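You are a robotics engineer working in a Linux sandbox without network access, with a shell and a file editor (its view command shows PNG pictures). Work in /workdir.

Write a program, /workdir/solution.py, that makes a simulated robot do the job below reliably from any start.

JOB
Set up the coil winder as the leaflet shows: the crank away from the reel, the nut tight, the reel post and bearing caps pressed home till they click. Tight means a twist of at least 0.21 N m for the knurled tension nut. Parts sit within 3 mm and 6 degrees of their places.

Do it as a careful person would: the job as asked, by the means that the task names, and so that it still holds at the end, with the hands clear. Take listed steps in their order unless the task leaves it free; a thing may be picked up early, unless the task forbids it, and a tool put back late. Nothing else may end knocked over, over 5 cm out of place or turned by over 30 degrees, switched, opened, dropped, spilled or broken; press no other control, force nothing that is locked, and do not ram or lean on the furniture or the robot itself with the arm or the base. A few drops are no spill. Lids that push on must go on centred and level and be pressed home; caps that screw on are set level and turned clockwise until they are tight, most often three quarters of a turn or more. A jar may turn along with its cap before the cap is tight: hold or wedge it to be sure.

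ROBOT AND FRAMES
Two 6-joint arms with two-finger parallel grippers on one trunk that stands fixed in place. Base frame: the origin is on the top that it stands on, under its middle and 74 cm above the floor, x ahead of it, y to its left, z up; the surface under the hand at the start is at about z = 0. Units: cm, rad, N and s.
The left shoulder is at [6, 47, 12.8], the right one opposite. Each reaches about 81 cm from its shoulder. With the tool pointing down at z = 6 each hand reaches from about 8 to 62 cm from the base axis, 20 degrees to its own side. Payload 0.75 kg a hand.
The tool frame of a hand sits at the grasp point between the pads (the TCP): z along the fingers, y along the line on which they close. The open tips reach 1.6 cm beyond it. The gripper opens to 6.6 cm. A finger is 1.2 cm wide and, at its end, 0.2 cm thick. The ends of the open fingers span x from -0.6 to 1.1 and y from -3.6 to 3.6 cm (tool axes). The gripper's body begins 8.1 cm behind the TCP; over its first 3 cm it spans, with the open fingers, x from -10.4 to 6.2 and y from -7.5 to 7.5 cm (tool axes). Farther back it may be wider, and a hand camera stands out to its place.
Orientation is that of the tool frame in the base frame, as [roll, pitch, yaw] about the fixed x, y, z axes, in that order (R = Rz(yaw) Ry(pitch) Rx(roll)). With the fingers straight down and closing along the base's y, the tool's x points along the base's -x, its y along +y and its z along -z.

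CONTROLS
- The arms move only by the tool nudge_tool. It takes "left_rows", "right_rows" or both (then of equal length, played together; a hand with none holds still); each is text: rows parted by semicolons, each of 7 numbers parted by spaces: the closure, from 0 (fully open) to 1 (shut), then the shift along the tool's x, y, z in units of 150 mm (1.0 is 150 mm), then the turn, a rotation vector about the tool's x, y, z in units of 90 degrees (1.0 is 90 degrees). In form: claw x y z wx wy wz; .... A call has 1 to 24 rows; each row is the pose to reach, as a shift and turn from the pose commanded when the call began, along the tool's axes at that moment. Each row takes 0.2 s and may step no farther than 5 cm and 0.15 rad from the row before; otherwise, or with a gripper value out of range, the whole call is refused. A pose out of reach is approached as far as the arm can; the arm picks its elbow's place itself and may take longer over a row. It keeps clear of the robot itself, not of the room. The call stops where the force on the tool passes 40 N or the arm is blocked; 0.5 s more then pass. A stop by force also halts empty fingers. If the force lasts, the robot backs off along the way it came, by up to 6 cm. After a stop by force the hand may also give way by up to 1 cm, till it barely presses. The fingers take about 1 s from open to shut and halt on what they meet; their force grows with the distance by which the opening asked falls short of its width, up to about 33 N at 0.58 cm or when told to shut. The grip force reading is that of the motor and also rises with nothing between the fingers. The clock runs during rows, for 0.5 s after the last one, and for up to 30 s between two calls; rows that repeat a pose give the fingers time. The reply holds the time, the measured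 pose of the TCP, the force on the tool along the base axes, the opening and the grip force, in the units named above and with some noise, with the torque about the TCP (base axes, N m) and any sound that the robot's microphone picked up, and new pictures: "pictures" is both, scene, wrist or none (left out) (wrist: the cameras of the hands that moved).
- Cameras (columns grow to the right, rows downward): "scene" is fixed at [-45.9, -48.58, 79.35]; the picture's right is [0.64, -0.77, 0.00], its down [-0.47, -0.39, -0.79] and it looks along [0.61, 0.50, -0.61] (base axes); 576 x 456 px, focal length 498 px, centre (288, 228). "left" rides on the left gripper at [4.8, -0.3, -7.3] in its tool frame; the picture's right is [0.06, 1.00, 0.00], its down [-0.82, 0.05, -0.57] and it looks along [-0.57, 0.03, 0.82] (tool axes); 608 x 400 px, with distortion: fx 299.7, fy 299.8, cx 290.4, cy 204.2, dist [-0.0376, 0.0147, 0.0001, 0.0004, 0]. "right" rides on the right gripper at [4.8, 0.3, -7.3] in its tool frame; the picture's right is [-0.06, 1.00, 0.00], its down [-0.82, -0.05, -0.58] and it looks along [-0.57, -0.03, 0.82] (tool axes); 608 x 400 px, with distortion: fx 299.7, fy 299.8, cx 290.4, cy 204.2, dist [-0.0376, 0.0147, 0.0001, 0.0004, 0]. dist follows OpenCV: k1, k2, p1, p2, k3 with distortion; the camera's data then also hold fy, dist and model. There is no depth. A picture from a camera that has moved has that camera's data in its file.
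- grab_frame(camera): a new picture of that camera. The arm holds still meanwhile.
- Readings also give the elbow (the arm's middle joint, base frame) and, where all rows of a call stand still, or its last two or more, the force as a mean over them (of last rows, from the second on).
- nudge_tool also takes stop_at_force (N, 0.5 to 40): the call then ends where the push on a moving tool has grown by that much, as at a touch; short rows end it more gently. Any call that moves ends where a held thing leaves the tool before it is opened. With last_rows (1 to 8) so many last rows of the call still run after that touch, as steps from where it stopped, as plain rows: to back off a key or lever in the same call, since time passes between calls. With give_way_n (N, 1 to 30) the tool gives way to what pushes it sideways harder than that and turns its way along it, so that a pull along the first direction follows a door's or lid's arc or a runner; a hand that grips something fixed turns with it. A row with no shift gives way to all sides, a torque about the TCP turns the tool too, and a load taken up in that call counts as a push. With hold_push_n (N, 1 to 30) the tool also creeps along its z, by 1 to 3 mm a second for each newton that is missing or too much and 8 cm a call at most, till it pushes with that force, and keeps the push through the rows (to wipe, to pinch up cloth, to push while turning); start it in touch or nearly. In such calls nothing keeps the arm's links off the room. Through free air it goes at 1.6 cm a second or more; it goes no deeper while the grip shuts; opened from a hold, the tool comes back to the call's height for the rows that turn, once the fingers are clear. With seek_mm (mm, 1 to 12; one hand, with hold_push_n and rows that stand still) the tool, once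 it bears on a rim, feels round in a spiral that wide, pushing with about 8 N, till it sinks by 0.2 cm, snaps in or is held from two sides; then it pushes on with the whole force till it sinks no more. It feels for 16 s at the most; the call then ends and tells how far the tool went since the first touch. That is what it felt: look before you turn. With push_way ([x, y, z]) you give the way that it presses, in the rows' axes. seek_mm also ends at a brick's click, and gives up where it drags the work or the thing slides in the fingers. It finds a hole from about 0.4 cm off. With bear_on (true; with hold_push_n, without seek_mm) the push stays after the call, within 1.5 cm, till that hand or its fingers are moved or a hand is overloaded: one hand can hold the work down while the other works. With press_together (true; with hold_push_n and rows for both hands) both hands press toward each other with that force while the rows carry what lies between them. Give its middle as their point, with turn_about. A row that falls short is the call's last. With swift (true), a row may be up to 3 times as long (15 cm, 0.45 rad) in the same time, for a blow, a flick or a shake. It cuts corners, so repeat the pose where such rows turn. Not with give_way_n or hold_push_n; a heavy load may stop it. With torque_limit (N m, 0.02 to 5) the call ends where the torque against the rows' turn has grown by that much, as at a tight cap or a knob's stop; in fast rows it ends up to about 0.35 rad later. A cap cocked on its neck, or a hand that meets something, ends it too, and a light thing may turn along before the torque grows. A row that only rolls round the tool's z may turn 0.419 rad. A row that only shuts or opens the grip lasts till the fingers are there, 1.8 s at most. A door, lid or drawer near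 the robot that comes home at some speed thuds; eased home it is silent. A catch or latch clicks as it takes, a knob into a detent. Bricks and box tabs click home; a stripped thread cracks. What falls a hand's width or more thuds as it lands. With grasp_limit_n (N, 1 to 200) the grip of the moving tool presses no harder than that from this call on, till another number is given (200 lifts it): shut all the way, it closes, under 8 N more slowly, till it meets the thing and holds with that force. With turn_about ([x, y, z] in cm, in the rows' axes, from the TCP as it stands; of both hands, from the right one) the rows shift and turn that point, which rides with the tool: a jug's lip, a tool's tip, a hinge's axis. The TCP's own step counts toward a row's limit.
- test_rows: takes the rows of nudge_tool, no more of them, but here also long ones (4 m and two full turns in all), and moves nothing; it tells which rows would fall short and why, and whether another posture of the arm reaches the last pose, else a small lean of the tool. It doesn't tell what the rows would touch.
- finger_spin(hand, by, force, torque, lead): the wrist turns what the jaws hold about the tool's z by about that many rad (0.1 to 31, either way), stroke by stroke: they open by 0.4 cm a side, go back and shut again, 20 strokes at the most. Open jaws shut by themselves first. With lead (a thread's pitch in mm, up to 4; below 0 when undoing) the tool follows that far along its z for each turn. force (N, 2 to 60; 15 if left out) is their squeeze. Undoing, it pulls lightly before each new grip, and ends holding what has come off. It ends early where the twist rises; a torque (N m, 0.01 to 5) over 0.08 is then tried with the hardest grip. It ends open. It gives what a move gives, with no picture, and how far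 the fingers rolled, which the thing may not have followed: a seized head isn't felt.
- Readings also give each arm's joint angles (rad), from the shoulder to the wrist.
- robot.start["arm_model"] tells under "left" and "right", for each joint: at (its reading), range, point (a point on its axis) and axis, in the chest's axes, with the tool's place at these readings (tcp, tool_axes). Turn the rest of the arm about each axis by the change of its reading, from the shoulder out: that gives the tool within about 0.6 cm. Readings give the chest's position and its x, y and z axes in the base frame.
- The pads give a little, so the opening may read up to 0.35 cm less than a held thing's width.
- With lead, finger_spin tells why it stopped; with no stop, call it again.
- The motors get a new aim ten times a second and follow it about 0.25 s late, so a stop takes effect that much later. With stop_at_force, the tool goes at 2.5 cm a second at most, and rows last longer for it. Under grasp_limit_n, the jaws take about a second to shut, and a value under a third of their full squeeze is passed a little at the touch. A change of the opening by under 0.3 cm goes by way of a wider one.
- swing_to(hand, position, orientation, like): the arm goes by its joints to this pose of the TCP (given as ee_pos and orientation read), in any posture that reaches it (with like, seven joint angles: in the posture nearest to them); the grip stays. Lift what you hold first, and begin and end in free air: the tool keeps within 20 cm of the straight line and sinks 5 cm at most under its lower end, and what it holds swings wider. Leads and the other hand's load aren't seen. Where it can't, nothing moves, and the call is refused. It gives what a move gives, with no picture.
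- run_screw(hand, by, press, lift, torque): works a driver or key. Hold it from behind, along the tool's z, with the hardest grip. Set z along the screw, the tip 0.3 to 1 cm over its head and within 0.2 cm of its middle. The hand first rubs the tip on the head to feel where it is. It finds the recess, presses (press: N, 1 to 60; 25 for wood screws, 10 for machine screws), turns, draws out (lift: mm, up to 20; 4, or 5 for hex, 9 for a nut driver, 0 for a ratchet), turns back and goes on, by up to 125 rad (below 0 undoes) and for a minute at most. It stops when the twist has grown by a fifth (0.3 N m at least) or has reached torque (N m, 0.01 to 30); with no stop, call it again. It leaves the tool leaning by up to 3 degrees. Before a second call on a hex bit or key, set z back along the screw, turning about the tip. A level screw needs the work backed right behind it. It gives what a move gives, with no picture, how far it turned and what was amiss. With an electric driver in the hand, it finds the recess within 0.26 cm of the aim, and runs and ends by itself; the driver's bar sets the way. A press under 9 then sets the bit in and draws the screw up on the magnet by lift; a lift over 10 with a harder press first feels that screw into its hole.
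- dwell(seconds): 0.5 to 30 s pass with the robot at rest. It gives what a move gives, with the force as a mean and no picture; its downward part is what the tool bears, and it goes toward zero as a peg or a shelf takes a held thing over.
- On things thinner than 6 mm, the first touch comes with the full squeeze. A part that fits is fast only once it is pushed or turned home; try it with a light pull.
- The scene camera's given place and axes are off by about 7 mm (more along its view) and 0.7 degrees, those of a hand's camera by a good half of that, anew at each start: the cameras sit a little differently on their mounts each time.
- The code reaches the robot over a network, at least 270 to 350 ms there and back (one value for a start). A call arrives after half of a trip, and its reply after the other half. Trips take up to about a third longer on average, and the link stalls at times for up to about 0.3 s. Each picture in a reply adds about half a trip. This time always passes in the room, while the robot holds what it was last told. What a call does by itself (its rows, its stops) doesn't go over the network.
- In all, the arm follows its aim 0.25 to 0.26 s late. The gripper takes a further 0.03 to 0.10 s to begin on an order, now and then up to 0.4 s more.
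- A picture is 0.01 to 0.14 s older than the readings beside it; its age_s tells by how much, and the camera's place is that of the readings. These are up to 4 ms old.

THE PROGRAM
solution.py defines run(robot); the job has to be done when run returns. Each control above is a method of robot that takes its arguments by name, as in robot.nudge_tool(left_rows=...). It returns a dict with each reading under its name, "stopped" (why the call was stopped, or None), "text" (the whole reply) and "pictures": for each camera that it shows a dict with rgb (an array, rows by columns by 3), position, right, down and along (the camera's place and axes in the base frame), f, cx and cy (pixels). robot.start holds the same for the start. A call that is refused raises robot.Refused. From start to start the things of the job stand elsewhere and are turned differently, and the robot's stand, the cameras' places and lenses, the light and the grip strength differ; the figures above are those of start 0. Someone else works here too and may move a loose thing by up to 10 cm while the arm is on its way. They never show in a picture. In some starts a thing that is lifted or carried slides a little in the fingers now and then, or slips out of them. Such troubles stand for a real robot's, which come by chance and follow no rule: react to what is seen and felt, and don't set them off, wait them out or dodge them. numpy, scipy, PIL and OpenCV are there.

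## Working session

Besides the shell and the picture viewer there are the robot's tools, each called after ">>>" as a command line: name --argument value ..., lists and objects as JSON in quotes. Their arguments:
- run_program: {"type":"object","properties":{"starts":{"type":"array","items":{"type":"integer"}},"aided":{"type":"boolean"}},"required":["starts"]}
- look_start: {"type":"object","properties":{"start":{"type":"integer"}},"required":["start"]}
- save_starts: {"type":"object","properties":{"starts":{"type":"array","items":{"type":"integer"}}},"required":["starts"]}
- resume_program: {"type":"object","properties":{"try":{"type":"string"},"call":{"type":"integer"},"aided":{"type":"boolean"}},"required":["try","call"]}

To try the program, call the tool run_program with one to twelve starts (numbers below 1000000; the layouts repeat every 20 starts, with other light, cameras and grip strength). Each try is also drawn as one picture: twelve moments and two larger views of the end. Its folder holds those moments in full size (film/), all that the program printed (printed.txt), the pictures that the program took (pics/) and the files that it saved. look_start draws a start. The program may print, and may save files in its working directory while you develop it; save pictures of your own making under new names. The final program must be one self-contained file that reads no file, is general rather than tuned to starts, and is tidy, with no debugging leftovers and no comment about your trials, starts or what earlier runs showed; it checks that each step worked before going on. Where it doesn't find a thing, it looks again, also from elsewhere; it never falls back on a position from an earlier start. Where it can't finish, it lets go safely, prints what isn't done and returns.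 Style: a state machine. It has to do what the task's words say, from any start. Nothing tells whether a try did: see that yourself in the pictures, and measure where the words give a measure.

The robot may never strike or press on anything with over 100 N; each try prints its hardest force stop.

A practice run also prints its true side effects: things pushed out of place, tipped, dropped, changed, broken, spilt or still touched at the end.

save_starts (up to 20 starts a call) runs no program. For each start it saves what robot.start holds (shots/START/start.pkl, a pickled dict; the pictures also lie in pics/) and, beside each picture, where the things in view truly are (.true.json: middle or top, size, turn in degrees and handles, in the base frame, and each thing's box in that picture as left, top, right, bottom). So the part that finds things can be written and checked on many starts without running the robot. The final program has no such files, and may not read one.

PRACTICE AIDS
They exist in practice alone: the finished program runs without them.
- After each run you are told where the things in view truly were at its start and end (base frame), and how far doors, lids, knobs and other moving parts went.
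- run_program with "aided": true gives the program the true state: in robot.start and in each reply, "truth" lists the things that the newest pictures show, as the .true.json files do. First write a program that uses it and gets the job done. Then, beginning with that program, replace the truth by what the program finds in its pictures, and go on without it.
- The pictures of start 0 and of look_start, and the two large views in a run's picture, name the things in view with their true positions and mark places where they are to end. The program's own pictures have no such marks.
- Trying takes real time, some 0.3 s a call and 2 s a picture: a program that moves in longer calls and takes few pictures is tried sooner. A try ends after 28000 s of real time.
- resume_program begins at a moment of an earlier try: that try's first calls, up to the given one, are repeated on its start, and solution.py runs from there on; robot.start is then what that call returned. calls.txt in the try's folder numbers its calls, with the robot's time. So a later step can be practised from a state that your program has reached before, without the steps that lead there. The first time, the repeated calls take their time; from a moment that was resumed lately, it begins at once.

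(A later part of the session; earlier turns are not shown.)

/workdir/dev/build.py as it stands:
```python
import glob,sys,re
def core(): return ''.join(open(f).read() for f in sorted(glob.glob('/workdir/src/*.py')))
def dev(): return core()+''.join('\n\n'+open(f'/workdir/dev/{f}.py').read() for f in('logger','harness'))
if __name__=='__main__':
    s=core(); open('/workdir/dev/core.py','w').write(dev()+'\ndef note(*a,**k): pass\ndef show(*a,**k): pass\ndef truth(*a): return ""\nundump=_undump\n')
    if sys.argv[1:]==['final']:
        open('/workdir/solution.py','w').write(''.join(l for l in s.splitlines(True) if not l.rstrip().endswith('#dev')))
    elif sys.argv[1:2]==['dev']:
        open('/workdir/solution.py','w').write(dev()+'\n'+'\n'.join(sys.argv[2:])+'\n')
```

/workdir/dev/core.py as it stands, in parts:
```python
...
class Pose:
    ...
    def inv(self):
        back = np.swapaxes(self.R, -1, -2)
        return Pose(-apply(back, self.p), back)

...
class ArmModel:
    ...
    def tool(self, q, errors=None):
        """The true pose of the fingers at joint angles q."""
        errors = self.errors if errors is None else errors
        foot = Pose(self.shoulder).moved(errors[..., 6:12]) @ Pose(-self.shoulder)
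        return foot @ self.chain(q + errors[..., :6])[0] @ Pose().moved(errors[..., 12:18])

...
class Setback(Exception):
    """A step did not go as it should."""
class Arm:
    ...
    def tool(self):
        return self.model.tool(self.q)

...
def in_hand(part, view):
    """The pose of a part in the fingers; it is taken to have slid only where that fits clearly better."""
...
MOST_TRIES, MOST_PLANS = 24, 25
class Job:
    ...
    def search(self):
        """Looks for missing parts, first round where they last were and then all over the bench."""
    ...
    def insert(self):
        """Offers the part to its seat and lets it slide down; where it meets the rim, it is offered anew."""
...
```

View /workdir/v/m.jpg

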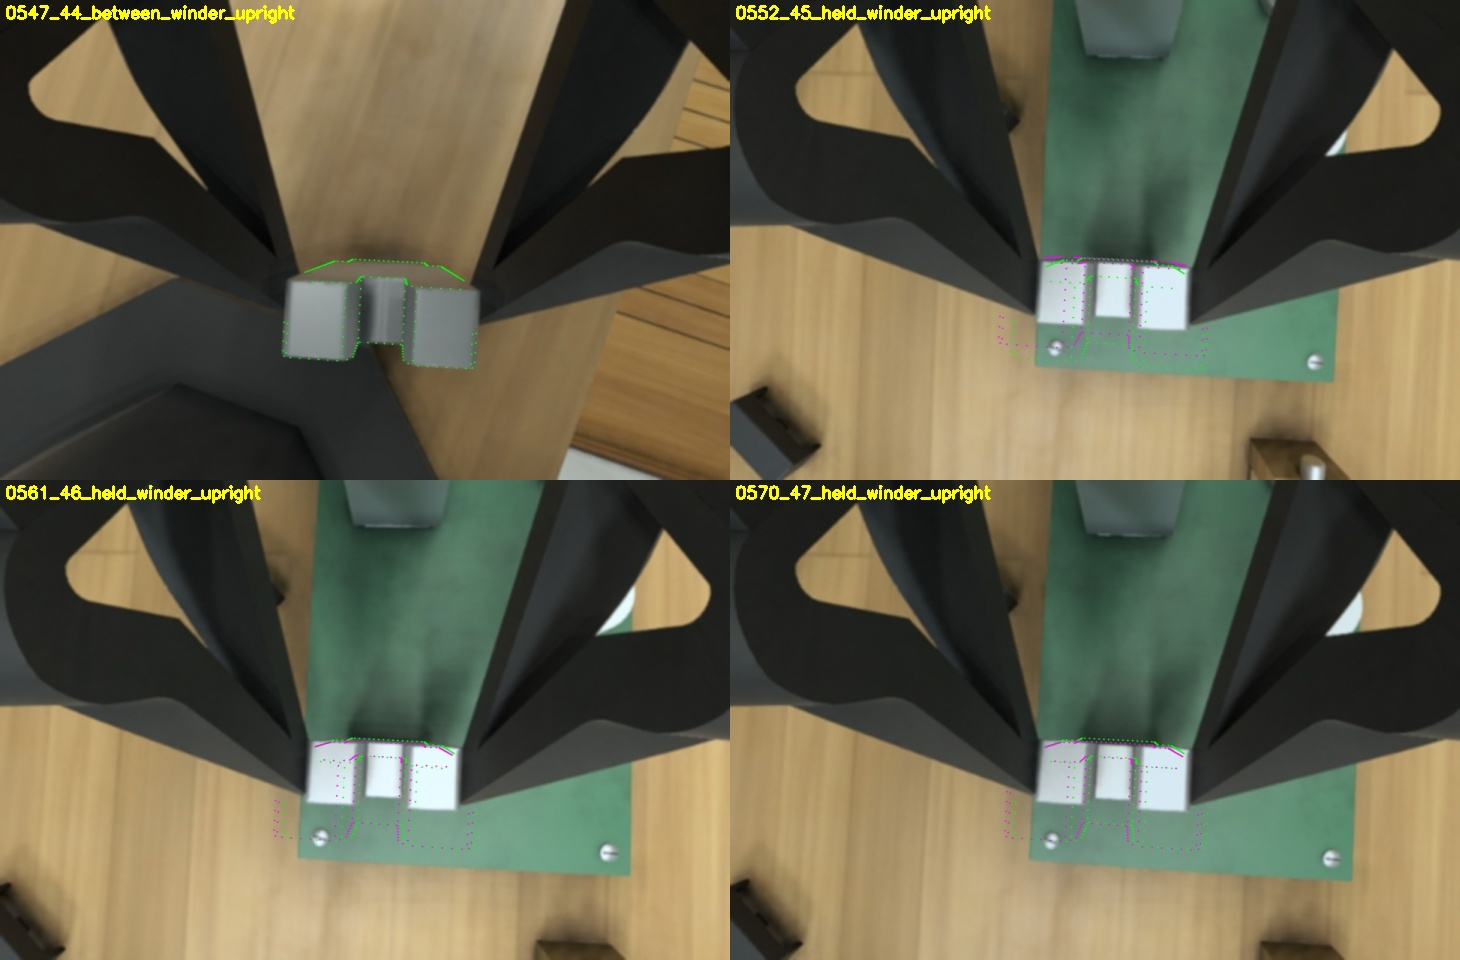

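```bash
cd /workdir && for f in runs/0[12]*/notes.txt; do awk -v f=$f '/== plan/{k=$5" "$6} /expected T/{s=$0; gsub(/T\[/," ",s); gsub(/\]/," ",s); split(s,a," "); if (a[6]<-4||a[6]>4) {getline h; n=split(h,b,"["); print f,$1,k,a[4],a[5],a[6],a[8],a[10],"|",b[n]}}' $f; done | sed 's/runs.//; s/.notes.txt//; s/  */ /g' | tail -50
```

```text
019_start13 95 guide pin -8.13 3.87 -5.51 t179 54.42 | -1.73 0.58 -3.72 -0.07 0.16 -0.1 ]
019_start13 116 guide pin -4.45 5.76 -6.76 t179 54.35 | -1.73 -0.52 4.35 0. 0.7 0.01]
023_start9 58 guide pin -3.3 -0.8 -14.84 t0 0.13 | 0. 0.05 15.83 0.04 -0. -0.01]
024_start15 126 guide roller -6.92 -1.84 -4.48 t2 0.41 | -1.61 -0. 4.78 -0. 0.07 -0. ]
027_start15 552 winder upright -4.3 -0.69 -19.58 t3 35.26 | 2. 0.52 -3.9 0.6 2.63 0.06]
027_start15 561 winder upright -4.74 0.55 -19.42 t0 32.26 | 1.42 0.75 -0.1 0.27 1.14 0.14]
027_start15 570 winder upright -4.73 -1.13 -19.54 t3 33.30 | 1.19 1.06 0.51 -0.07 0.99 0.18]
027_start15 604 winder upright -4.61 -1.88 -15.49 t1 0.63 | 0.77 -0.56 15.99 0.52 -0.06 0.19]
027_start16 535 winder upright 3.54 -1.87 -5.02 t0 0.34 | -0.19 0.04 5.75 -0.1 0.07 -0.02]
027_start16 568 winder upright 3.94 -1.66 -5.08 t0 19.85 | -1.66 0.11 5.38 -0.08 0.13 -0.32]
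027_start9 578 winder upright -2.75 0.08 -4.72 t1 10.13 | -0.4 0.06 4.31 -0.05 0.56 -0.14]
```

```bash
cd /workdir && ./n 027_start35 548 612 "held\|plate"; echo; ./n 027_start9 335 365 "held\|plate"; echo; ./n 027_start8 480 510 "plate"
```

```text
548 970s pressed [0.32 0.32 0.32 0.12 0.06 0.05] [2.1, 7.4, 7.0] 0
552 976s check 0.77 172 [0.61 0.53 0.13 -0.36 0.53 -0.25] T[-3.92 -1. 0.] y90.0 t0
555 982s asked left False [2.62 33.53 6.59] 13.90 [-0.16 0.55 -0.82] [0.96 0.28 0.] 5.60 5.61
556 982s asked left False [2.37 34.4 7.06] 13.13 [-0.09 0.33 -0.94] [-0.96 -0.28 -0.] 5.60 5.61
557 982s asked left False [2.57 33.71 6.8] 13.74 [-0.09 0.33 -0.94] [0.96 0.28 0.] 5.60 5.61
559 990s asked left False [2.12 34.31 6.23] 13.28 [0.55 0.16 -0.82] [-0.28 0.96 0.] 3.20 3.23
560 990s asked left False [1.52 34.14 5.79] 13.63 [0.55 0.16 -0.82] [0.28 -0.96 -0.] 3.20 3.23
562 998s asked left False [2.74 33.1 6.59] 14.29 [-0.16 0.55 -0.82] [0.96 0.28 0.] 4.60 4.61
563 998s asked left True [2.5 33.96 7.06] 13.51 [-0.09 0.33 -0.94] [-0.96 -0.28 -0.] 4.60 4.61
563 998s == plan winder upright left 4.77 4.00 4.60 lean 20.02 20.00 True [23.95 -12.3 0.8]
565 1003s asked left True [3.24 29.65 12.92] 17.58 [-0.04 0.13 -0.99] [-0.96 -0.28 -0.] 6.60 6.61
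567 1014s look 0.75 229 [0.75 -1.09 -0. 0. 0.01 -1.04] T[-5.51 -1.75 0.07] y-75.0 t0
570 1018s SETBACK pick the left arm stopped: out of reach
575 1031s asked left True [2.56 33.85 7.06] 13.60 [-0.09 0.33 -0.94] [-0.97 -0.26 0.] 4.60 4.60
575 1031s == plan winder upright left 4.90 4.00 4.60 lean 20.03 20.00 True [23.95 -12.3 0.8]
577 1036s asked left True [3.23 29.52 12.92] 17.71 [-0.04 0.13 -0.99] [-0.97 -0.26 0.] 6.60 6.64
579 1047s look 0.80 229 [-0. 0.19 -0. 0. 0.01 -0.12] T[-5.51 -1.94 0.07] y-75.0 t0
582 1051s SETBACK pick the left arm stopped: out of reach
588 1069s asked left False [1.78 34.11 6.] 13.58 [0.33 0.09 -0.94] [0.26 -0.97 -0.] 2.30 2.30
590 1074s asked left True [2.75 33.18 6.8] 14.21 [-0.09 0.33 -0.94] [0.97 0.26 -0.] 4.60 4.63
590 1074s == plan winder upright left 5.29 4.00 4.60 lean 20.03 20.00 True [23.95 -12.3 0.8]
592 1076s asked left True [2.97 34.24 12.12] 13.13 [-0.09 0.33 -0.94] [0.97 0.26 -0.] 6.60 6.59
593 1081s look 0.89 229 [-0.01 -0.37 -0.01 -0.01 -0. 0.23] T[-5.5 -1.57 0.08] y-75.0 t0
600 1089s between 0.75 105 [-0.08 0.06 -0. 0. -0. -0.14] T[-5.5 -1.57 0.08] y-75.0 t0
602 1093s closed 3.91 33.10 [-0.2 1.34 -0.79 0.23 0.12 -0.]
605 1102s expected T[-2.82 -0.78 -0.05] y90.0 t1 lean 20.00 [-0. -0.34 -0.94] 3.91
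609 1106s settled [-0.45 0.68 1.3 0.27 0.17 0.11]

335 660s check 0.87 187 [0.08 -0.37 0.23 0.26 -0.06 0.27] T[-1.94 -0.55 0.] y28.0 t0
338 671s asked left True [20.41 40.02 1.8] 16.00 [-0. 0. -1.] [0.84 0.54 0.] 4.80 4.81
338 671s == plan blue collar left 3.10 3.20 4.80 lean 0.00 0.00 True [28.99 18.65 7.6]
340 673s asked left True [20.56 40.68 4.41] 15.86 [-0. 0. -1.] [0.84 0.54 0.] 6.60 6.60
341 677s look 0.80 82 [-0.56 0.52 -0.01 0. -0. -0.] T[0.49 -0.9 0.05] y-119.0 t0
345 682s SETBACK pick the left arm stopped: out of reach
349 687s asked left False [20.52 40.48 1.8] 15.90 [-0. 0. -1.] [-0.23 0.97 0.] 4.80 4.82
350 687s asked left True [20.64 40.14 1.73] 16.15 [-0.15 0.08 -0.98] [0.45 0.89 0.] 4.80 4.82
350 687s == plan blue collar left 3.61 3.20 4.80 lean 10.00 10.00 True [28.99 18.65 7.6]
352 702s asked left True [20.88 40.56 4.37] 16.19 [-0.15 0.08 -0.98] [0.45 0.89 0.] 6.60 6.59
353 705s look 0.84 80 [0.35 -0.16 -0.01 0. -0. 0.] T[0.15 -0.75 0.05] y-119.0 t0
360 713s between 0.67 80 [-0.24 -0.43 -0.02 0. 0. 0.] T[0.15 -0.75 0.05] y-119.0 t0
362 716s closed 3.08 32.80 [-1.08 -0.59 -0.6 -0.11 0.22 -0.2]
364 723s expected T[-1.94 -0.48 -0.6] y-52.0 t0 lean 10.12 [-0.13 -0.11 -0.98] 3.08

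484 945s == plan winder upright left -0.98 1.60 3.20 lean 0.01 0.00 True [23.76 -1.19 0.8]
487 951s asked left True [21.36 27.27 11.49] 25.02 [-0. 0. -1.] [0.75 0.66 0.] 6.60 6.57
488 954s look 0.91 172 [-0.1 -0.05 -0.01 0. -0.01 -0.84] T[-2.4 2.11 0.03] y41.0 t0
495 964s between 0.75 162 [-0.23 -0.06 -0.03 -0. -0.01 -0.] T[-2.4 2.11 0.03] y41.0 t0
497 967s closed 1.52 32.90 [0.92 0.68 -1.6 -0.22 -0.02 0.21]
499 974s expected T[-1.33 2.3 0.3] y90.0 t1 lean 0.43 [0.01 -0. -1.] 1.52
499 974s held [0.41 0.41 0.4 0.42 0.73 0.71 0.85 0.85 0.71 0.71 0.47 0.45 0.49 0.48 0.29 0.29 0.22 0.25 0.28 0.27] [-0.08 -0.75 -0.03 0.8 -0.04 -0.13]
503 978s settled [-0.07 -0.35 0.25 -0.16 0.02 0.04]
```

```bash
cd /workdir && cat > dev/stat.py <<'E'
import re,glob,sys,collections,numpy as np
S=collections.defaultdict(lambda:collections.defaultdict(list))
for f in sorted(sum([glob.glob(f'/workdir/runs/{a}*/notes.txt') for a in sys.argv[1:]],[])):
    k=None; r=f.split('/')[-2].replace('_start',':')
    for l in open(f):
        w=l.split()
        if len(w)<4: continue
        if w[2]=='==': k=re.search(r'plan (.*) (left|right)',l)[1].split()[-1]
        if w[2] in('look','between','check','plate') and k: S[w[2]][k].append((float(w[3]),r,w[0]))
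        if w[2]=='held': S['held'][k].append((max(map(float,l.split('[')[1].split(']')[0].split())),r,w[0]))
        if w[2]=='foot': S['foot'][ 'post'].append((max(map(float,re.findall(r'\d\.\d+',l.split('[')[1]))),r,w[0]))
for t,d in S.items():
    print(t)
    for k,v in d.items():
        v.sort(); print(f'  {k:8s} med {v[len(v)//2][0]:.2f} ',' '.join(f'{a:.2f}({b}@{c})' for a,b,c in v[:3]))
E
./py dev/stat.py 024 027
```

```text
look
  pin      med 0.87  0.61(024:19@76) 0.62(027:9@89) 0.68(024:6@83)
  roller   med 0.79  0.00(024:15@102) 0.00(024:2@227) 0.00(024:6@113)
  post     med 0.78  0.73(024:17@261) 0.74(024:17@333) 0.74(024:2@372)
  disc     med 0.77  0.05(027:29@263) 0.61(027:11@216) 0.62(027:1@225)
  reel     med 0.81  0.46(024:2@447) 0.49(027:2@334) 0.72(024:3@265)
  collar   med 0.82  0.00(027:5@317) 0.62(024:19@308) 0.70(027:8@305)
  nut      med 0.70  0.00(024:4@338) 0.52(024:13@368) 0.54(024:3@353)
  upright  med 0.83  0.47(027:5@568) 0.55(024:13@585) 0.62(024:10@563)
  mandrel  med 0.80  0.72(024:0@590) 0.72(027:5@598) 0.74(024:10@620)
  cap      med 0.75  0.58(024:6@617) 0.59(024:13@717) 0.61(024:14@651)
between
  pin      med 0.74  0.52(024:9@52) 0.54(027:15@82) 0.59(024:15@51)
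  roller   med 0.73  0.37(027:9@153) 0.43(027:29@152) 0.44(024:2@193)
  post     med 0.69  0.50(027:35@219) 0.53(024:2@379) 0.55(027:9@236)
  disc     med 0.68  0.56(024:3@229) 0.56(027:16@239) 0.58(027:35@250)
  reel     med 0.72  0.00(024:0@278) 0.36(024:2@454) 0.42(027:2@341)
  collar   med 0.76  0.50(024:19@315) 0.64(027:2@386) 0.65(027:35@335)
  nut      med 0.69  0.38(024:15@370) 0.41(024:14@419) 0.43(024:13@375)
  upright  med 0.75  0.36(024:13@592) 0.39(024:10@570) 0.47(027:2@562)
  mandrel  med 0.71  0.65(024:6@560) 0.65(027:7@575) 0.66(024:10@627)
  cap      med 0.71  0.53(024:14@658) 0.56(027:9@635) 0.58(027:2@731)
held
  pin      med 0.83  0.67(027:7@60) 0.67(027:8@93) 0.68(024:9@69)
  roller   med 0.87  0.52(024:6@169) 0.72(027:7@125) 0.73(027:2@148)
  post     med 0.77  0.50(024:2@326) 0.57(024:2@316) 0.57(024:2@350)
  disc     med 0.84  0.70(024:14@281) 0.74(027:8@237) 0.76(024:3@233)
  reel     med 0.78  0.71(024:3@276) 0.72(024:2@458) 0.72(027:12@310)
  collar   med 0.86  0.76(027:29@364) 0.81(024:4@309) 0.81(027:16@330)
  nut      med 0.68  0.45(024:14@423) 0.50(024:13@379) 0.60(027:2@425)
  upright  med 0.83  0.24(027:15@570) 0.30(027:15@561) 0.33(027:15@552)
  mandrel  med 0.74  0.66(024:17@743) 0.67(027:5@609) 0.68(024:6@564)
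  cap      med 0.85  0.62(024:19@607) 0.70(027:12@630) 0.70(027:15@702)
plate
  pin      med 1.00  0.80(027:9@100) 0.86(024:0@56) 0.88(027:29@96)
  roller   med 0.93  0.79(027:35@138) 0.83(027:15@119) 0.83(027:8@133)
  post     med 0.98  0.91(024:2@383) 0.92(027:2@264) 0.93(024:0@206)
  disc     med 1.00  0.00(024:17@382) 0.97(024:0@239) 0.97(024:14@281)
  reel     med 1.00  0.93(024:2@458) 0.94(027:5@281) 0.97(024:4@271)
  collar   med 1.00  0.97(024:14@382) 0.97(027:15@317) 0.98(024:2@503)
  nut      med 1.00  0.96(027:29@399) 0.98(024:14@423) 0.98(024:4@368)
  upright  med 1.00  0.81(027:2@622) 0.88(027:15@561) 0.90(027:15@552)
  mandrel  med 1.00  0.93(024:6@564) 0.96(024:0@601) 0.97(024:3@594)
  cap      med 0.98  0.85(027:9@639) 0.86(027:29@664) 0.89(027:35@699)
check
  pin      med 0.80  0.36(027:29@114) 0.46(027:9@116) 0.59(024:0@74)
  roller   med 0.82  0.49(027:5@149) 0.59(027:11@143) 0.64(024:2@280)
  post     med 0.88  0.77(027:9@261) 0.79(024:19@215) 0.80(027:35@240)
  disc     med 0.83  0.71(024:3@264) 0.71(027:15@266) 0.74(024:13@292)
  reel     med 0.86  0.81(024:10@331) 0.81(024:13@333) 0.82(024:19@302)
  collar   med 0.85  0.78(027:11@352) 0.82(024:15@357) 0.82(027:35@363)
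  nut      med 0.71  0.49(024:14@438) 0.53(024:3@380) 0.55(024:14@440)
  upright  med 0.85  0.71(024:6@552) 0.71(027:5@597) 0.73(024:6@548)
  mandrel  med 0.75  0.62(027:1@624) 0.68(027:7@595) 0.71(024:3@611)
  cap      med 0.71  0.60(027:5@691) 0.61(027:35@715) 0.65(024:4@612)
foot
  post     med 0.69  0.53(024:17@260) 0.56(024:2@289) 0.59(027:35@211)
```

```bash
cd /workdir && grep -h HEARD runs/027*/notes.txt | cut -d' ' -f3- | sed 's/[0-9.]\+/N/g' | sort | uniq -c; python3 - <<'E'
import sys; sys.path.insert(0,'dev'); from sub import *
S('i_find','np.arange(-0.75, 1.6, 0.25)','np.arange(-0.75, 2.6, 0.25)')
S('i_find','''"""The pose of a part in the fingers;''','''"""The fit of a part in the fingers;''')
S('i_find','key=lambda option: option[0])[1].pose\n','key=lambda option: option[0])[1]\n')
S('k_job','''        expected, part.pose = part.pose, in_hand(part, view)
        arm.held = view.tool.inv() @ part.pose
''','''        expected, fit = part.pose, in_hand(part, view)
        if move.to_seat and fit.support < LOST_IN_HAND:
            raise Setback(f"the {part.kind.name} cannot be made out in the grip")
        part.pose, arm.held = fit.pose, view.tool.inv() @ fit.pose
''')
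S('k_job','''MOST_TRIES, MOST_PLANS = 24, 25
''','''MOST_TRIES, MOST_PLANS = 30, 25
LOST_IN_HAND = 0.35
''')
E
./n 027_start8 503 540 plate; python3 dev/build.py dev "STOP=lambda j,s:_R[0].last['t']>2800"
```

```text
     36 HEARD snap
503 978s settled [-0.07 -0.35 0.25 -0.16 0.02 0.04]
511 987s sunk 0.50 [-0.07 -0.66 5.01 0.01 -0. -0.15] [-0.2, 0.8, 11.6] 0
515 995s sunk 0.50 [0.03 -0.46 5.01 -0.09 -0.05 0.25] [-3.6, 13.2, 5.3] 0
519 1003s sunk 0.49 [0.06 -0.17 4.93 -0.49 -0.18 0.15] [3.4, -6.8, 12.9] 0
524 1013s pressed [0.53 -0.19 4.89 -0.21 -0.18 0.03] [-4.2, 11.6, 2.0] 0
528 1019s check 0.84 172 [0.3 -0.27 1.46 -0.02 -0.97 0.] T[-1.59 1.91 0.] y90.0 t0
528 1019s == plan winder upright left 1.58 4.00 5.60 lean 35.00 35.00 True [23.7 -12.59 0.8]
529 1025s look 0.71 229 [-0.52 0.44 -0.01 -0. 0. 0.5] T[-2.59 2.85 -0.01] y-90.0 t0
536 1034s between 0.79 215 [-0.23 -0.07 -0.02 -0. 0. 0.07] T[-2.59 2.85 -0.01] y-90.0 t0
538 1038s closed 3.94 32.60 [0.62 0.93 -2.98 0.25 0.33 -0.02]
540 1045s expected T[-0.81 1.41 0.56] y-90.0 t0 lean 35.03 [-0. -0.57 -0.82] 3.94
540 1045s held [0.26 0.33 0.69 0.71 0.66 0.65 0.75 0.78 0.67 0.65 0.7 0.68 0.24 0.65 0.2 0.57 0.19 0.49 0.17 0.35] [-0.55 0.02 0.65 0.17 -0.19 0.18]
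```

>>> run_program --starts '[60,61,62,63,64,66,70,73,74,77,78,79]' --aided true

```text
start 60: the program ran to its end; ended at 1240 s after 685 calls; force stops 0; side effects: none; picture: runs/028_start60/film.png
truly, at the start (base frame, cm): winder upright middle [19.3, 17.6, 3.9], turned 133.0 degrees; winder upright middle [36.3, 4.3, 3.9], turned -170.0 degrees; crank mandrel middle [28.1, -34.1, 3.0], turned -90.0 degrees; cork brake disc middle [3.2, 19.4, 0.4], turned 97.0 degrees; copper wire reel middle [19.9, 30.7, 2.0], turned -72.0 degrees; blue collar middle [2.5, 33.7, 0.6], turned -6.0 degrees; guide pin middle [30.0, 6.4, 2.3], turned 25.0 degrees; guide roller middle [33.0, -1.5, 1.0], turned 31.0 degrees; guide pin middle [37.8, -9.0, 2.3], turned 30.0 degrees; guide roller middle [37.0, -32.0, 1.0], turned -85.0 degrees; bearing cap middle [20.6, -28.3, 0.9], turned 30.0 degrees; bearing cap middle [10.3, -5.4, 0.9], turned -73.0 degrees; reel post middle [28.9, 37.3, 4.7], turned 7.0 degrees; knurled tension nut middle [27.7, 31.0, 0.7], turned 154.0 degrees; leaflet middle [52.5, -7.4, 13.3], turned -96.0 degrees; g clamp middle [47.5, 35.0, 1.3], turned 82.0 degrees
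truly, at the end (base frame, cm): winder upright middle [18.6, -6.0, 4.7], turned 90.0 degrees; winder upright middle [18.6, -17.4, 4.7], turned -90.0 degrees; crank mandrel middle [18.6, -13.3, 7.7], turned -90.0 degrees; copper wire reel middle [23.8, 3.6, 5.6], turned 178.0 degrees; blue collar middle [23.8, 3.6, 8.2], turned -47.0 degrees; guide pin middle [26.4, -10.4, 3.1], turned -45.0 degrees; guide roller middle [26.4, -10.3, 3.4], turned -27.0 degrees; guide pin middle [26.4, -3.4, 3.1], turned 77.0 degrees; guide roller middle [26.3, -3.4, 3.4], turned 134.0 degrees; bearing cap middle [18.6, -6.0, 8.7], turned -90.0 degrees; bearing cap middle [18.6, -17.4, 8.7], turned 90.0 degrees; reel post middle [23.8, 3.6, 5.6], turned -90.0 degrees; knurled tension nut middle [23.8, 3.6, 9.5], turned 60.0 degrees; g clamp middle [47.5, 35.0, 1.3], turned 82.0 degrees; yellow bead pack middle [49.5, 51.5, 1.8], turned 5.0 degrees; adjustable spanner middle [49.5, -49.0, 0.8], turned -98.0 degrees
The coil winder is set up.

start 61: the program ran to its end; ended at 1265 s after 724 calls; force stops 0; side effects: none; picture: runs/028_start61/film.png
truly, at the start (base frame, cm): winder upright middle [31.0, 46.9, 3.9], turned -32.0 degrees; winder upright middle [11.6, 23.5, 3.9], turned 142.0 degrees; crank mandrel middle [33.1, -29.1, 3.0], turned -90.0 degrees; cork brake disc middle [13.7, -6.4, 0.4], turned -9.0 degrees; copper wire reel middle [30.5, 36.3, 2.0], turned 107.0 degrees; blue collar middle [48.0, 24.5, 0.6], turned -104.0 degrees; guide pin middle [16.3, 0.0, 2.3], turned 164.0 degrees; guide roller middle [40.2, -16.7, 1.0], turned -150.0 degrees; guide pin middle [4.8, 14.4, 2.3], turned 126.0 degrees; guide roller middle [11.4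, -19.5, 1.0], turned -110.0 degrees; bearing cap middle [37.6, -9.6, 0.9], turned 82.0 degrees; bearing cap middle [22.5, -43.8, 0.9], turned -58.0 degrees; reel post middle [36.3, 11.0, 4.7], turned -110.0 degrees; knurled tension nut middle [3.7, 33.5, 0.7], turned 10.0 degrees; leaflet middle [55.9, -5.7, 13.3], turned -97.0 degrees; g clamp middle [52.5, 40.0, 1.3], turned 82.0 degrees
truly, at the end (base frame, cm): winder upright middle [23.6, -12.4, 4.7], turned 90.0 degrees; winder upright middle [23.6, -1.0, 4.7], turned -90.0 degrees; crank mandrel middle [23.6, -8.3, 7.7], turned -90.0 degrees; cork brake disc middle [28.8, 8.6, 3.2], turned -172.0 degrees; copper wire reel middle [28.8, 8.6, 5.6], turned 7.0 degrees; blue collar middle [28.8, 8.6, 8.2], turned -162.0 degrees; guide pin middle [31.4, -5.4, 3.1], turned 176.0 degrees; guide roller middle [31.4, -5.5, 3.4], turned -138.0 degrees; guide pin middle [31.4, 1.6, 3.1], turned -135.0 degrees; guide roller middle [31.4, 1.7, 3.4], turned 139.0 degrees; bearing cap middle [23.6, -12.4, 8.7], turned 90.0 degrees; bearing cap middle [23.6, -1.0, 8.7], turned -90.0 degrees; knurled tension nut middle [28.8, 8.6, 9.5], turned -32.0 degrees; g clamp middle [52.5, 40.0, 1.3], turned 82.0 degrees; adjustable spanner middle [54.5, -44.0, 0.8], turned -98.0 degrees; yellow bead pack middle [54.5, 56.5, 1.8], turned 5.0 degrees
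Setback in state carry: the right arm stopped: stopped in row 1 (right hand): the held thing left the tool; the commanded pose is now the measured one
The coil winder is set up.

start 62: the program ran to its end; ended at 1354 s after 745 calls; force stops 0; side effects: none; picture: runs/028_start62/film.png
truly, at the start (base frame, cm): winder upright middle [43.9, 38.4, 0.8], turned -34.0 degrees; winder upright middle [27.8, 55.7, 3.9], turned 15.0 degrees; crank mandrel middle [33.1, -19.1, 3.0], turned -90.0 degrees; cork brake disc middle [17.8, 24.4, 0.4], turned 106.0 degrees; copper wire reel middle [6.6, 8.5, 2.0], turned -19.0 degrees; blue collar middle [26.8, 46.3, 0.6], turned 107.0 degrees; guide pin middle [12.5, 22.9, 2.3], turned 20.0 degrees; guide roller middle [21.5, -30.2, 1.0], turned -53.0 degrees; guide pin middle [11.5, 34.6, 0.6], turned 11.0 degrees; guide roller middle [11.8, -9.0, 1.0], turned -133.0 degrees; bearing cap middle [40.4, -28.6, 0.9], turned -32.0 degrees; bearing cap middle [37.2, 6.6, 0.9], turned -79.0 degrees; reel post middle [24.7, 35.8, 4.7], turned 17.0 degrees; knurled tension nut middle [36.1, 23.5, 0.7], turned 27.0 degrees; copper elbow middle [52.5, -50.0, 1.3], turned -50.0 degrees; adjustable spanner middle [54.5, -34.0, 0.8], turned -98.0 degrees
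truly, at the end (base frame, cm): winder upright middle [23.6, -2.4, 4.7], turned -90.0 degrees; winder upright middle [23.6, 9.0, 4.7], turned -90.0 degrees; crank mandrel middle [23.6, 1.7, 7.7], turned -90.0 degrees; cork brake disc middle [28.8, 18.6, 3.2], turned 4.0 degrees; copper wire reel middle [28.8, 18.6, 5.6], turned 2.0 degrees; blue collar middle [28.8, 18.6, 8.2], turned 87.0 degrees; guide pin middle [31.4, 11.6, 3.1], turned -162.0 degrees; guide roller middle [31.3, 4.6, 3.4], turned 121.0 degrees; guide pin middle [31.4, 4.6, 3.1], turned 19.0 degrees; guide roller middle [31.4, 11.6, 3.4], turned -102.0 degrees; bearing cap middle [23.6, 9.0, 8.7], turned 90.0 degrees; bearing cap middle [23.6, -2.4, 8.7], turned 90.0 degrees; knurled tension nut middle [28.8, 18.6, 9.5], turned -14.0 degrees; copper elbow middle [52.5, -50.0, 1.3], turned -50.0 degrees; g clamp middle [52.5, 50.0, 1.3], turned 82.0 degrees; adjustable spanner middle [54.5, -34.0, 0.8], turned -98.0 degrees
The coil winder is set up.

start 63: the program ran to its end; ended at 2624 s after 1017 calls; force stops 0; side effects: none; picture: runs/028_start63/film.png
truly, at the start (base frame, cm): winder upright middle [13.4, 3.8, 3.9], turned 144.0 degrees; winder upright middle [40.0, 7.5, 3.9], turned 118.0 degrees; crank mandrel middle [33.1, -29.1, 3.0], turned -90.0 degrees; cork brake disc middle [29.7, 42.3, 0.4], turned -62.0 degrees; copper wire reel middle [10.6, 17.2, 2.0], turned -166.0 degrees; blue collar middle [6.9, 29.5, 0.6], turned 109.0 degrees; guide pin middle [37.0, 3.4, 2.3], turned -38.0 degrees; guide roller middle [10.8, -5.4, 1.0], turned -13.0 degrees; guide pin middle [25.3, 15.9, 2.3], turned 148.0 degrees; guide roller middle [22.7, -31.5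, 1.0], turned 64.0 degrees; bearing cap middle [10.2, -30.8, 0.9], turned 54.0 degrees; bearing cap middle [38.4, -5.5, 0.9], turned 72.0 degrees; reel post middle [18.4, 18.7, 4.7], turned 83.0 degrees; knurled tension nut middle [50.2, 25.1, 0.7], turned 55.0 degrees; leaflet middle [56.7, -6.5, 13.3], turned -93.0 degrees; g clamp middle [52.5, 40.0, 1.3], turned 82.0 degrees
truly, at the end (base frame, cm): winder upright middle [13.4, 3.8, 3.9], turned 144.0 degrees; winder upright middle [40.0, 7.5, 3.9], turned 118.0 degrees; crank mandrel middle [33.1, -29.1, 3.0], turned -90.0 degrees; cork brake disc middle [28.8, 8.6, 3.2], turned 162.0 degrees; copper wire reel middle [28.8, 8.6, 5.6], turned 126.0 degrees; blue collar middle [8.2, 38.5, 0.6], turned 99.0 degrees; guide pin middle [31.4, -5.4, 3.1], turned 68.0 degrees; guide roller middle [31.4, 1.6, 3.4], turned 79.0 degrees; guide pin middle [31.4, 1.6, 3.1], turned -82.0 degrees; guide roller middle [31.4, -5.4, 3.4], turned 170.0 degrees; bearing cap middle [10.2, -30.8, 0.9], turned 54.0 degrees; bearing cap middle [38.4, -5.5, 0.9], turned 72.0 degrees; reel post middle [28.8, 8.6, 5.6], turned -1.0 degrees; knurled tension nut middle [50.2, 25.1, 0.7], turned 55.0 degrees; g clamp middle [52.5, 40.0, 1.3], turned 82.0 degrees; adjustable spanner middle [54.5, -44.0, 0.8], turned -98.0 degrees
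Not done: blue collar, knurled tension nut, winder upright, winder upright, crank mandrel, bearing cap, bearing cap

start 64: the program ran to its end; ended at 1125 s after 633 calls; force stops 0; side effects: none; picture: runs/028_start64/film.png
truly, at the start (base frame, cm): winder upright middle [26.7, 14.1, 3.9], turned -97.0 degrees; winder upright middle [10.1, 14.0, 3.9], turned -35.0 degrees; crank mandrel middle [33.1, -29.1, 3.0], turned -90.0 degrees; cork brake disc middle [18.9, 23.4, 0.4], turned 158.0 degrees; copper wire reel middle [7.8, 33.4, 2.0], turned -98.0 degrees; blue collar middle [7.7, 21.1, 0.6], turned -33.0 degrees; guide pin middle [17.1, 17.1, 2.3], turned -168.0 degrees; guide roller middle [12.5, -20.5, 1.0], turned -141.0 degrees; guide pin middle [16.5, 5.0, 2.3], turned 163.0 degrees; guide roller middle [36.2, -49.7, 1.0], turned -140.0 degrees; bearing cap middle [26.2, -22.3, 0.9], turned -36.0 degrees; bearing cap middle [39.5, 3.1, 0.9], turned -140.0 degrees; reel post middle [41.6, 38.4, 4.7], turned -22.0 degrees; knurled tension nut middle [17.7, 30.3, 0.7], turned 167.0 degrees; adjustable spanner middle [54.5, -44.0, 0.8], turned -98.0 degrees; copper elbow middle [52.5, -60.0, 1.3], turned -50.0 degrees
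truly, at the end (base frame, cm): winder upright middle [23.6, -12.4, 4.7], turned -90.0 degrees; winder upright middle [23.6, -1.0, 4.7], turned -90.0 degrees; crank mandrel middle [23.6, -8.3, 7.7], turned -90.0 degrees; cork brake disc middle [28.8, 8.6, 3.2], turned 126.0 degrees; copper wire reel middle [28.8, 8.6, 5.6], turned -134.0 degrees; blue collar middle [28.8, 8.6, 8.2], turned -111.0 degrees; guide pin middle [31.4, 1.6, 3.1], turned 25.0 degrees; guide roller middle [31.4, 1.6, 3.4], turned 108.0 degrees; guide roller middle [31.4, -5.4, 3.4], turned 10.0 degrees; bearing cap middle [23.6, -1.0, 8.7], turned 90.0 degrees; bearing cap middle [23.6, -12.4, 8.7], turned -90.0 degrees; knurled tension nut middle [28.8, 8.6, 9.5], turned 50.0 degrees; g clamp middle [52.5, 40.0, 1.3], turned 82.0 degrees; adjustable spanner middle [54.5, -44.0, 0.8], turned -98.0 degrees; yellow bead pack middle [54.5, 56.5, 1.8], turned 5.0 degrees; copper elbow middle [52.5, -60.0, 1.3], turned -50.0 degrees
The coil winder is set up.

start 66: the program ran to its end; ended at 1223 s after 704 calls; force stops 0; side effects: none; picture: runs/028_start66/film.png
truly, at the start (base frame, cm): winder upright middle [10.9, 14.0, 3.9], turned 102.0 degrees; winder upright middle [34.8, 35.3, 3.9], turned -143.0 degrees; crank mandrel middle [33.1, -29.1, 3.0], turned -90.0 degrees; cork brake disc middle [26.0, 45.0, 0.4], turned -179.0 degrees; copper wire reel middle [22.3, 25.8, 2.0], turned -82.0 degrees; blue collar middle [39.8, 42.1, 0.6], turned -117.0 degrees; guide pin middle [27.7, 37.3, 2.3], turned -106.0 degrees; guide roller middle [24.9, -24.4, 1.0], turned 90.0 degrees; guide pin middle [36.4, -17.6, 2.3], turned 137.0 degrees; guide roller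 middle [7.9, -5.0, 1.0], turned -130.0 degrees; bearing cap middle [24.4, -29.2, 0.9], turned -109.0 degrees; bearing cap middle [38.4, -11.0, 0.9], turned 147.0 degrees; reel post middle [22.3, 15.3, 4.7], turned -106.0 degrees; knurled tension nut middle [5.0, 22.3, 0.7], turned -138.0 degrees; adjustable spanner middle [54.5, -44.0, 0.8], turned -98.0 degrees; copper elbow middle [52.5, -60.0, 1.3], turned -50.0 degrees
truly, at the end (base frame, cm): winder upright middle [23.6, -12.4, 4.7], turned -90.0 degrees; winder upright middle [23.6, -1.0, 4.7], turned -90.0 degrees; crank mandrel middle [23.6, -8.4, 7.7], turned -90.0 degrees; copper wire reel middle [28.8, 8.6, 5.6], turned 176.0 degrees; blue collar middle [28.8, 8.6, 8.2], turned -149.0 degrees; guide pin middle [31.4, 1.6, 3.1], turned 121.0 degrees; guide roller middle [31.4, 1.7, 3.4], turned -9.0 degrees; guide pin middle [31.4, -5.4, 3.1], turned -55.0 degrees; guide roller middle [31.4, -5.4, 3.4], turned 56.0 degrees; bearing cap middle [23.6, -1.0, 8.7], turned -90.0 degrees; bearing cap middle [23.6, -12.4, 8.7], turned -90.0 degrees; knurled tension nut middle [28.8, 8.6, 9.5], turned 144.0 degrees; g clamp middle [52.5, 40.0, 1.3], turned 82.0 degrees; adjustable spanner middle [54.5, -44.0, 0.8], turned -98.0 degrees; copper elbow middle [52.5, -60.0, 1.3], turned -50.0 degrees; yellow bead pack middle [54.5, 56.5, 1.8], turned 5.0 degrees
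The coil winder is set up.

start 70: the program ran to its end; ended at 1325 s after 721 calls; force stops 0; side effects: none; picture: runs/028_start70/film.png
truly, at the start (base frame, cm): winder upright middle [22.0, 20.8, 2.0], turned -179.0 degrees; winder upright middle [13.4, 17.4, 3.9], turned 48.0 degrees; crank mandrel middle [33.1, -29.1, 3.0], turned -90.0 degrees; cork brake disc middle [12.6, -1.7, 0.4], turned -103.0 degrees; copper wire reel middle [25.2, 34.4, 2.0], turned 84.0 degrees; blue collar middle [9.1, 33.1, 0.6], turned 97.0 degrees; guide pin middle [3.8, 29.7, 2.3], turned -32.0 degrees; guide roller middle [24.3, -51.9, 1.0], turned -47.0 degrees; guide pin middle [6.9, -2.4, 2.3], turned -151.0 degrees; guide roller middle [36.9, -15.4, 1.0], turned 43.0 degrees; bearing cap middle [12.4, -13.3, 0.9], turned 59.0 degrees; bearing cap middle [41.5, -36.2, 0.9], turned 123.0 degrees; reel post middle [22.4, 43.7, 4.7], turned -25.0 degrees; knurled tension nut middle [38.4, 44.6, 0.7], turned 176.0 degrees; adjustable spanner middle [54.5, -44.0, 0.8], turned -98.0 degrees; copper elbow middle [52.5, -60.0, 1.3], turned -50.0 degrees
truly, at the end (base frame, cm): winder upright middle [23.6, -12.4, 4.7], turned 90.0 degrees; winder upright middle [23.6, -1.0, 4.7], turned 90.0 degrees; crank mandrel middle [23.6, -8.3, 7.7], turned -90.0 degrees; copper wire reel middle [28.8, 8.6, 5.6], turned -31.0 degrees; blue collar middle [28.8, 8.6, 8.2], turned 40.0 degrees; guide roller middle [31.4, 1.6, 3.4], turned -99.0 degrees; guide roller middle [31.3, -5.4, 3.4], turned 12.0 degrees; bearing cap middle [23.6, -12.4, 8.7], turned -90.0 degrees; bearing cap middle [23.6, -1.0, 8.7], turned -90.0 degrees; knurled tension nut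 middle [28.8, 8.6, 9.5], turned 15.0 degrees; g clamp middle [52.5, 40.0, 1.3], turned 82.0 degrees; adjustable spanner middle [54.5, -44.0, 0.8], turned -98.0 degrees; yellow bead pack middle [54.5, 56.5, 1.8], turned 5.0 degrees; copper elbow middle [52.5, -60.0, 1.3], turned -50.0 degrees; red hook pack middle [62.2, 39.0, 1.8], turned -88.0 degrees; oil can middle [65.5, -52.0, 9.3], turned 70.0 degrees
The coil winder is set up.

start 73: the program ran to its end; ended at 1234 s after 430 calls; force stops 0; side effects: none; picture: runs/028_start73/film.png
truly, at the start (base frame, cm): winder upright middle [40.4, 8.7, 3.9], turned -96.0 degrees; winder upright middle [40.9, 14.7, 2.0], turned 10.0 degrees; crank mandrel middle [33.1, -24.1, 3.0], turned -90.0 degrees; cork brake disc middle [17.6, 30.1, 0.4], turned 74.0 degrees; copper wire reel middle [23.8, 39.7, 2.0], turned 102.0 degrees; blue collar middle [40.3, 44.6, 0.6], turned 86.0 degrees; guide pin middle [43.6, 30.4, 0.6], turned -86.0 degrees; guide roller middle [34.5, -38.8, 1.0], turned 165.0 degrees; guide pin middle [22.1, 18.6, 2.3], turned 50.0 degrees; guide roller middle [15.6, -12.9, 1.0], turned 158.0 degrees; bearing cap middle [21.9, -17.9, 0.9], turned 84.0 degrees; bearing cap middle [16.3, -28.8, 0.9], turned 158.0 degrees; reel post middle [16.3, 21.7, 4.7], turned 4.0 degrees; knurled tension nut middle [30.3, 49.0, 0.7], turned -92.0 degrees; leaflet middle [56.0, 3.0, 13.3], turned -90.0 degrees; g clamp middle [52.5, 45.0, 1.3], turned 82.0 degrees
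truly, at the end (base frame, cm): winder upright middle [40.4, 8.7, 3.9], turned -96.0 degrees; winder upright middle [40.9, 14.7, 2.0], turned 10.0 degrees; crank mandrel middle [33.1, -24.1, 3.0], turned -90.0 degrees; cork brake disc middle [17.6, 30.1, 0.4], turned 74.0 degrees; copper wire reel middle [23.8, 39.7, 2.0], turned 102.0 degrees; blue collar middle [40.3, 44.6, 0.6], turned 86.0 degrees; guide pin middle [52.7, 26.5, 0.6], turned -110.0 degrees; guide roller middle [34.5, -38.8, 1.0], turned 165.0 degrees; guide pin middle [31.4, 6.6, 3.1], turned -40.0 degrees; guide roller middle [15.6, -12.9, 1.0], turned 158.0 degrees; bearing cap middle [21.9, -17.9, 0.9], turned 84.0 degrees; bearing cap middle [16.3, -28.8, 0.9], turned 158.0 degrees; reel post middle [16.3, 21.7, 4.7], turned 4.0 degrees; knurled tension nut middle [30.3, 49.0, 0.7], turned -92.0 degrees; g clamp middle [52.5, 45.0, 1.3], turned 82.0 degrees; adjustable spanner middle [54.5, -39.0, 0.8], turned -98.0 degrees
No way was found to take the guide pin; looking again.
No way was found to take the guide pin; looking again.
No way was found to take the guide pin; looking again.
No way was found to take the guide pin; looking again.
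No way was found to take the guide pin; looking again.
Not done: guide pin, guide roller, guide roller, reel post, cork brake disc, copper wire reel, blue collar, knurled tension nut, winder upright, winder upright, crank mandrel, bearing cap, bearing cap

start 74: the program ran to its end; ended at 1335 s after 739 calls; force stops 0; side effects: none; picture: runs/028_start74/film.png
truly, at the start (base frame, cm): winder upright middle [17.4, 22.2, 3.9], turned -4.0 degrees; winder upright middle [13.3, 14.6, 3.9], turned 11.0 degrees; crank mandrel middle [33.1, -29.1, 3.0], turned -90.0 degrees; cork brake disc middle [42.0, 0.9, 0.4], turned -145.0 degrees; copper wire reel middle [39.2, 38.7, 2.0], turned -105.0 degrees; blue collar middle [17.5, 28.3, 0.6], turned -159.0 degrees; guide pin middle [7.6, 9.3, 2.3], turned 113.0 degrees; guide roller middle [15.0, -35.7, 1.0], turned -162.0 degrees; guide pin middle [10.4, 20.3, 2.3], turned -9.0 degrees; guide roller middle [24.1, -33.6, 1.0], turned 172.0 degrees; bearing cap middle [33.3, -48.4, 0.9], turned -20.0 degrees; bearing cap middle [10.0, -10.4, 0.9], turned -71.0 degrees; reel post middle [23.0, 28.3, 4.7], turned 79.0 degrees; knurled tension nut middle [19.2, 45.5, 0.7], turned 40.0 degrees; leaflet middle [57.1, -4.6, 13.3], turned -90.0 degrees; g clamp middle [52.5, 40.0, 1.3], turned 82.0 degrees
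truly, at the end (base frame, cm): winder upright middle [23.6, -12.4, 4.7], turned 90.0 degrees; winder upright middle [23.6, -1.0, 4.7], turned 89.0 degrees; crank mandrel middle [23.6, -8.2, 7.7], turned -90.0 degrees; cork brake disc middle [28.8, 8.6, 3.2], turned -75.0 degrees; copper wire reel middle [28.8, 8.6, 5.6], turned 116.0 degrees; blue collar middle [28.8, 8.6, 8.2], turned 142.0 degrees; guide roller middle [31.4, -5.4, 3.4], turned -77.0 degrees; guide pin middle [31.4, 1.6, 3.1], turned 97.0 degrees; guide roller middle [31.4, 1.5, 3.4], turned 120.0 degrees; bearing cap middle [23.6, -1.0, 8.7], turned 90.0 degrees; bearing cap middle [23.6, -12.4, 8.7], turned 90.0 degrees; knurled tension nut middle [28.8, 8.6, 9.5], turned 16.0 degrees; g clamp middle [52.5, 40.0, 1.3], turned 82.0 degrees; adjustable spanner middle [54.5, -44.0, 0.8], turned -98.0 degrees; yellow bead pack middle [54.5, 56.5, 1.8], turned 5.0 degrees; copper elbow middle [52.5, -60.0, 1.3], turned -50.0 degrees
The coil winder is set up.

start 77: the program ran to its end; ended at 1369 s after 753 calls; force stops 0; side effects: none; picture: runs/028_start77/film.png
truly, at the start (base frame, cm): winder upright middle [38.4, -0.9, 3.9], turned -89.0 degrees; winder upright middle [13.3, 17.7, 3.9], turned 157.0 degrees; crank mandrel middle [33.1, -29.1, 3.0], turned -90.0 degrees; cork brake disc middle [8.7, -2.9, 0.4], turned -15.0 degrees; copper wire reel middle [23.5, 31.2, 2.0], turned 84.0 degrees; blue collar middle [33.2, 40.7, 0.6], turned -141.0 degrees; guide pin middle [14.5, 27.7, 2.3], turned -115.0 degrees; guide roller middle [36.5, -14.2, 1.0], turned 155.0 degrees; guide pin middle [45.0, 24.2, 2.3], turned -129.0 degrees; guide roller middle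 [10.6, -22.6, 1.0], turned 19.0 degrees; bearing cap middle [24.1, -35.8, 0.9], turned 127.0 degrees; bearing cap middle [33.0, -46.3, 0.9], turned -9.0 degrees; reel post middle [41.6, -3.5, 1.1], turned 67.0 degrees; knurled tension nut middle [39.5, 9.8, 0.7], turned 66.0 degrees; leaflet middle [56.8, -5.2, 13.3], turned -84.0 degrees; grey felt pack middle [62.0, 27.0, 1.8], turned -93.0 degrees
truly, at the end (base frame, cm): winder upright middle [23.6, -1.0, 4.7], turned -89.0 degrees; winder upright middle [23.6, -12.4, 4.7], turned 90.0 degrees; crank mandrel middle [23.6, -8.3, 7.7], turned -90.0 degrees; cork brake disc middle [28.8, 8.6, 3.2], turned 151.0 degrees; copper wire reel middle [28.8, 8.6, 5.6], turned -28.0 degrees; blue collar middle [28.8, 8.6, 8.2], turned 58.0 degrees; guide pin middle [31.4, 1.6, 3.1], turned 156.0 degrees; guide roller middle [31.4, -5.4, 3.4], turned -57.0 degrees; guide pin middle [31.4, -5.4, 3.1], turned -180.0 degrees; guide roller middle [31.4, 1.6, 3.4], turned -103.0 degrees; bearing cap middle [23.6, -12.4, 8.7], turned 90.0 degrees; bearing cap middle [23.6, -1.0, 8.7], turned 90.0 degrees; knurled tension nut middle [28.8, 8.6, 9.5], turned -61.0 degrees; adjustable spanner middle [54.5, -44.0, 0.8], turned -98.0 degrees; copper elbow middle [52.5, -60.0, 1.3], turned -50.0 degrees; oil can middle [65.5, -52.0, 9.3], turned 70.0 degrees
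The coil winder is set up.

start 78: the program ran to its end; ended at 1526 s after 824 calls; force stops 0; side effects: none; picture: runs/028_start78/film.png
truly, at the start (base frame, cm): winder upright middle [17.4, 16.5, 3.9], turned 126.0 degrees; winder upright middle [13.1, -1.4, 3.9], turned 161.0 degrees; crank mandrel middle [33.1, -29.1, 3.0], turned -90.0 degrees; cork brake disc middle [4.3, 14.6, 0.4], turned -166.0 degrees; copper wire reel middle [38.2, 12.0, 2.0], turned -31.0 degrees; blue collar middle [7.4, 22.9, 0.6], turned -51.0 degrees; guide pin middle [29.2, 35.1, 2.3], turned -71.0 degrees; guide roller middle [26.3, -32.2, 1.0], turned 112.0 degrees; guide pin middle [43.2, 30.3, 2.3], turned -1.0 degrees; guide roller middle [42.3, -45.5, 1.0], turned -78.0 degrees; bearing cap middle [12.7, -10.0, 0.9], turned 13.0 degrees; bearing cap middle [23.8, -44.1, 0.9], turned 158.0 degrees; reel post middle [39.9, 40.3, 4.7], turned 118.0 degrees; knurled tension nut middle [44.1, 23.4, 0.7], turned 88.0 degrees; leaflet middle [57.6, -3.9, 13.3], turned -84.0 degrees; g clamp middle [52.5, 40.0, 1.3], turned 82.0 degrees
truly, at the end (base frame, cm): winder upright middle [23.6, -1.0, 4.7], turned -90.0 degrees; winder upright middle [23.6, -12.4, 4.7], turned 90.0 degrees; crank mandrel middle [23.6, -8.3, 7.7], turned -90.0 degrees; copper wire reel middle [28.8, 8.6, 5.6], turned -140.0 degrees; blue collar middle [28.8, 8.6, 8.2], turned -112.0 degrees; guide pin middle [31.4, -5.4, 3.1], turned 100.0 degrees; guide roller middle [31.4, -5.4, 3.4], turned -89.0 degrees; guide pin middle [31.4, 1.6, 3.1], turned -34.0 degrees; guide roller middle [31.4, 1.6, 3.4], turned -108.0 degrees; bearing cap middle [23.6, -1.0, 8.7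], turned 90.0 degrees; bearing cap middle [23.6, -12.4, 8.7], turned -90.0 degrees; knurled tension nut middle [28.8, 8.6, 9.5], turned 98.0 degrees; g clamp middle [52.5, 40.0, 1.3], turned 82.0 degrees; adjustable spanner middle [54.5, -44.0, 0.8], turned -98.0 degrees; yellow bead pack middle [54.5, 56.5, 1.8], turned 5.0 degrees; copper elbow middle [52.5, -60.0, 1.3], turned -50.0 degrees
Setback in state insert: the guide pin did not go into its seat
The coil winder is set up.

start 79: the program ran to its end; ended at 1182 s after 635 calls; force stops 0; side effects: none; picture: runs/028_start79/film.png
truly, at the start (base frame, cm): winder upright middle [5.4, 16.0, 3.9], turned -67.0 degrees; winder upright middle [34.3, -5.0, 3.9], turned -104.0 degrees; crank mandrel middle [28.1, -29.1, 3.0], turned -90.0 degrees; cork brake disc middle [7.7, -7.3, 0.4], turned 21.0 degrees; copper wire reel middle [24.1, 39.1, 2.0], turned -14.0 degrees; blue collar middle [13.5, 34.8, 0.6], turned 54.0 degrees; guide pin middle [11.0, 16.7, 2.3], turned 110.0 degrees; guide roller middle [10.0, -14.0, 1.0], turned 51.0 degrees; guide pin middle [46.2, 25.7, 2.3], turned -143.0 degrees; guide roller middle [2.4, -20.2, 1.0], turned 22.0 degrees; bearing cap middle [8.5, 5.1, 0.9], turned 56.0 degrees; bearing cap middle [33.2, -11.9, 0.9], turned -57.0 degrees; reel post middle [33.7, 8.8, 4.7], turned 160.0 degrees; knurled tension nut middle [2.2, 25.7, 0.7], turned 106.0 degrees; leaflet middle [48.6, -0.3, 13.3], turned -89.0 degrees; grey felt pack middle [57.0, 27.0, 1.8], turned -93.0 degrees
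truly, at the end (base frame, cm): winder upright middle [18.6, -1.0, 4.7], turned 90.0 degrees; winder upright middle [18.6, -12.4, 4.7], turned 90.0 degrees; crank mandrel middle [18.6, -8.3, 7.7], turned -90.0 degrees; copper wire reel middle [23.8, 8.6, 5.6], turned -144.0 degrees; blue collar middle [23.8, 8.6, 8.2], turned 159.0 degrees; guide pin middle [26.4, 1.6, 3.1], turned -51.0 degrees; guide roller middle [26.5, -5.4, 3.4], turned 38.0 degrees; guide pin middle [26.4, -5.4, 3.1], turned -99.0 degrees; guide roller middle [26.4, 1.6, 3.4], turned 106.0 degrees; bearing cap middle [18.6, -1.0, 8.7], turned 90.0 degrees; bearing cap middle [18.6, -12.4, 8.7], turned 90.0 degrees; knurled tension nut middle [23.8, 8.6, 9.5], turned 36.0 degrees; g clamp middle [47.5, 40.0, 1.3], turned 82.0 degrees; adjustable spanner middle [49.5, -44.0, 0.8], turned -98.0 degrees; copper elbow middle [47.5, -60.0, 1.3], turned -50.0 degrees; oil can middle [60.5, -52.0, 9.3], turned 70.0 degrees
The coil winder is set up.
```

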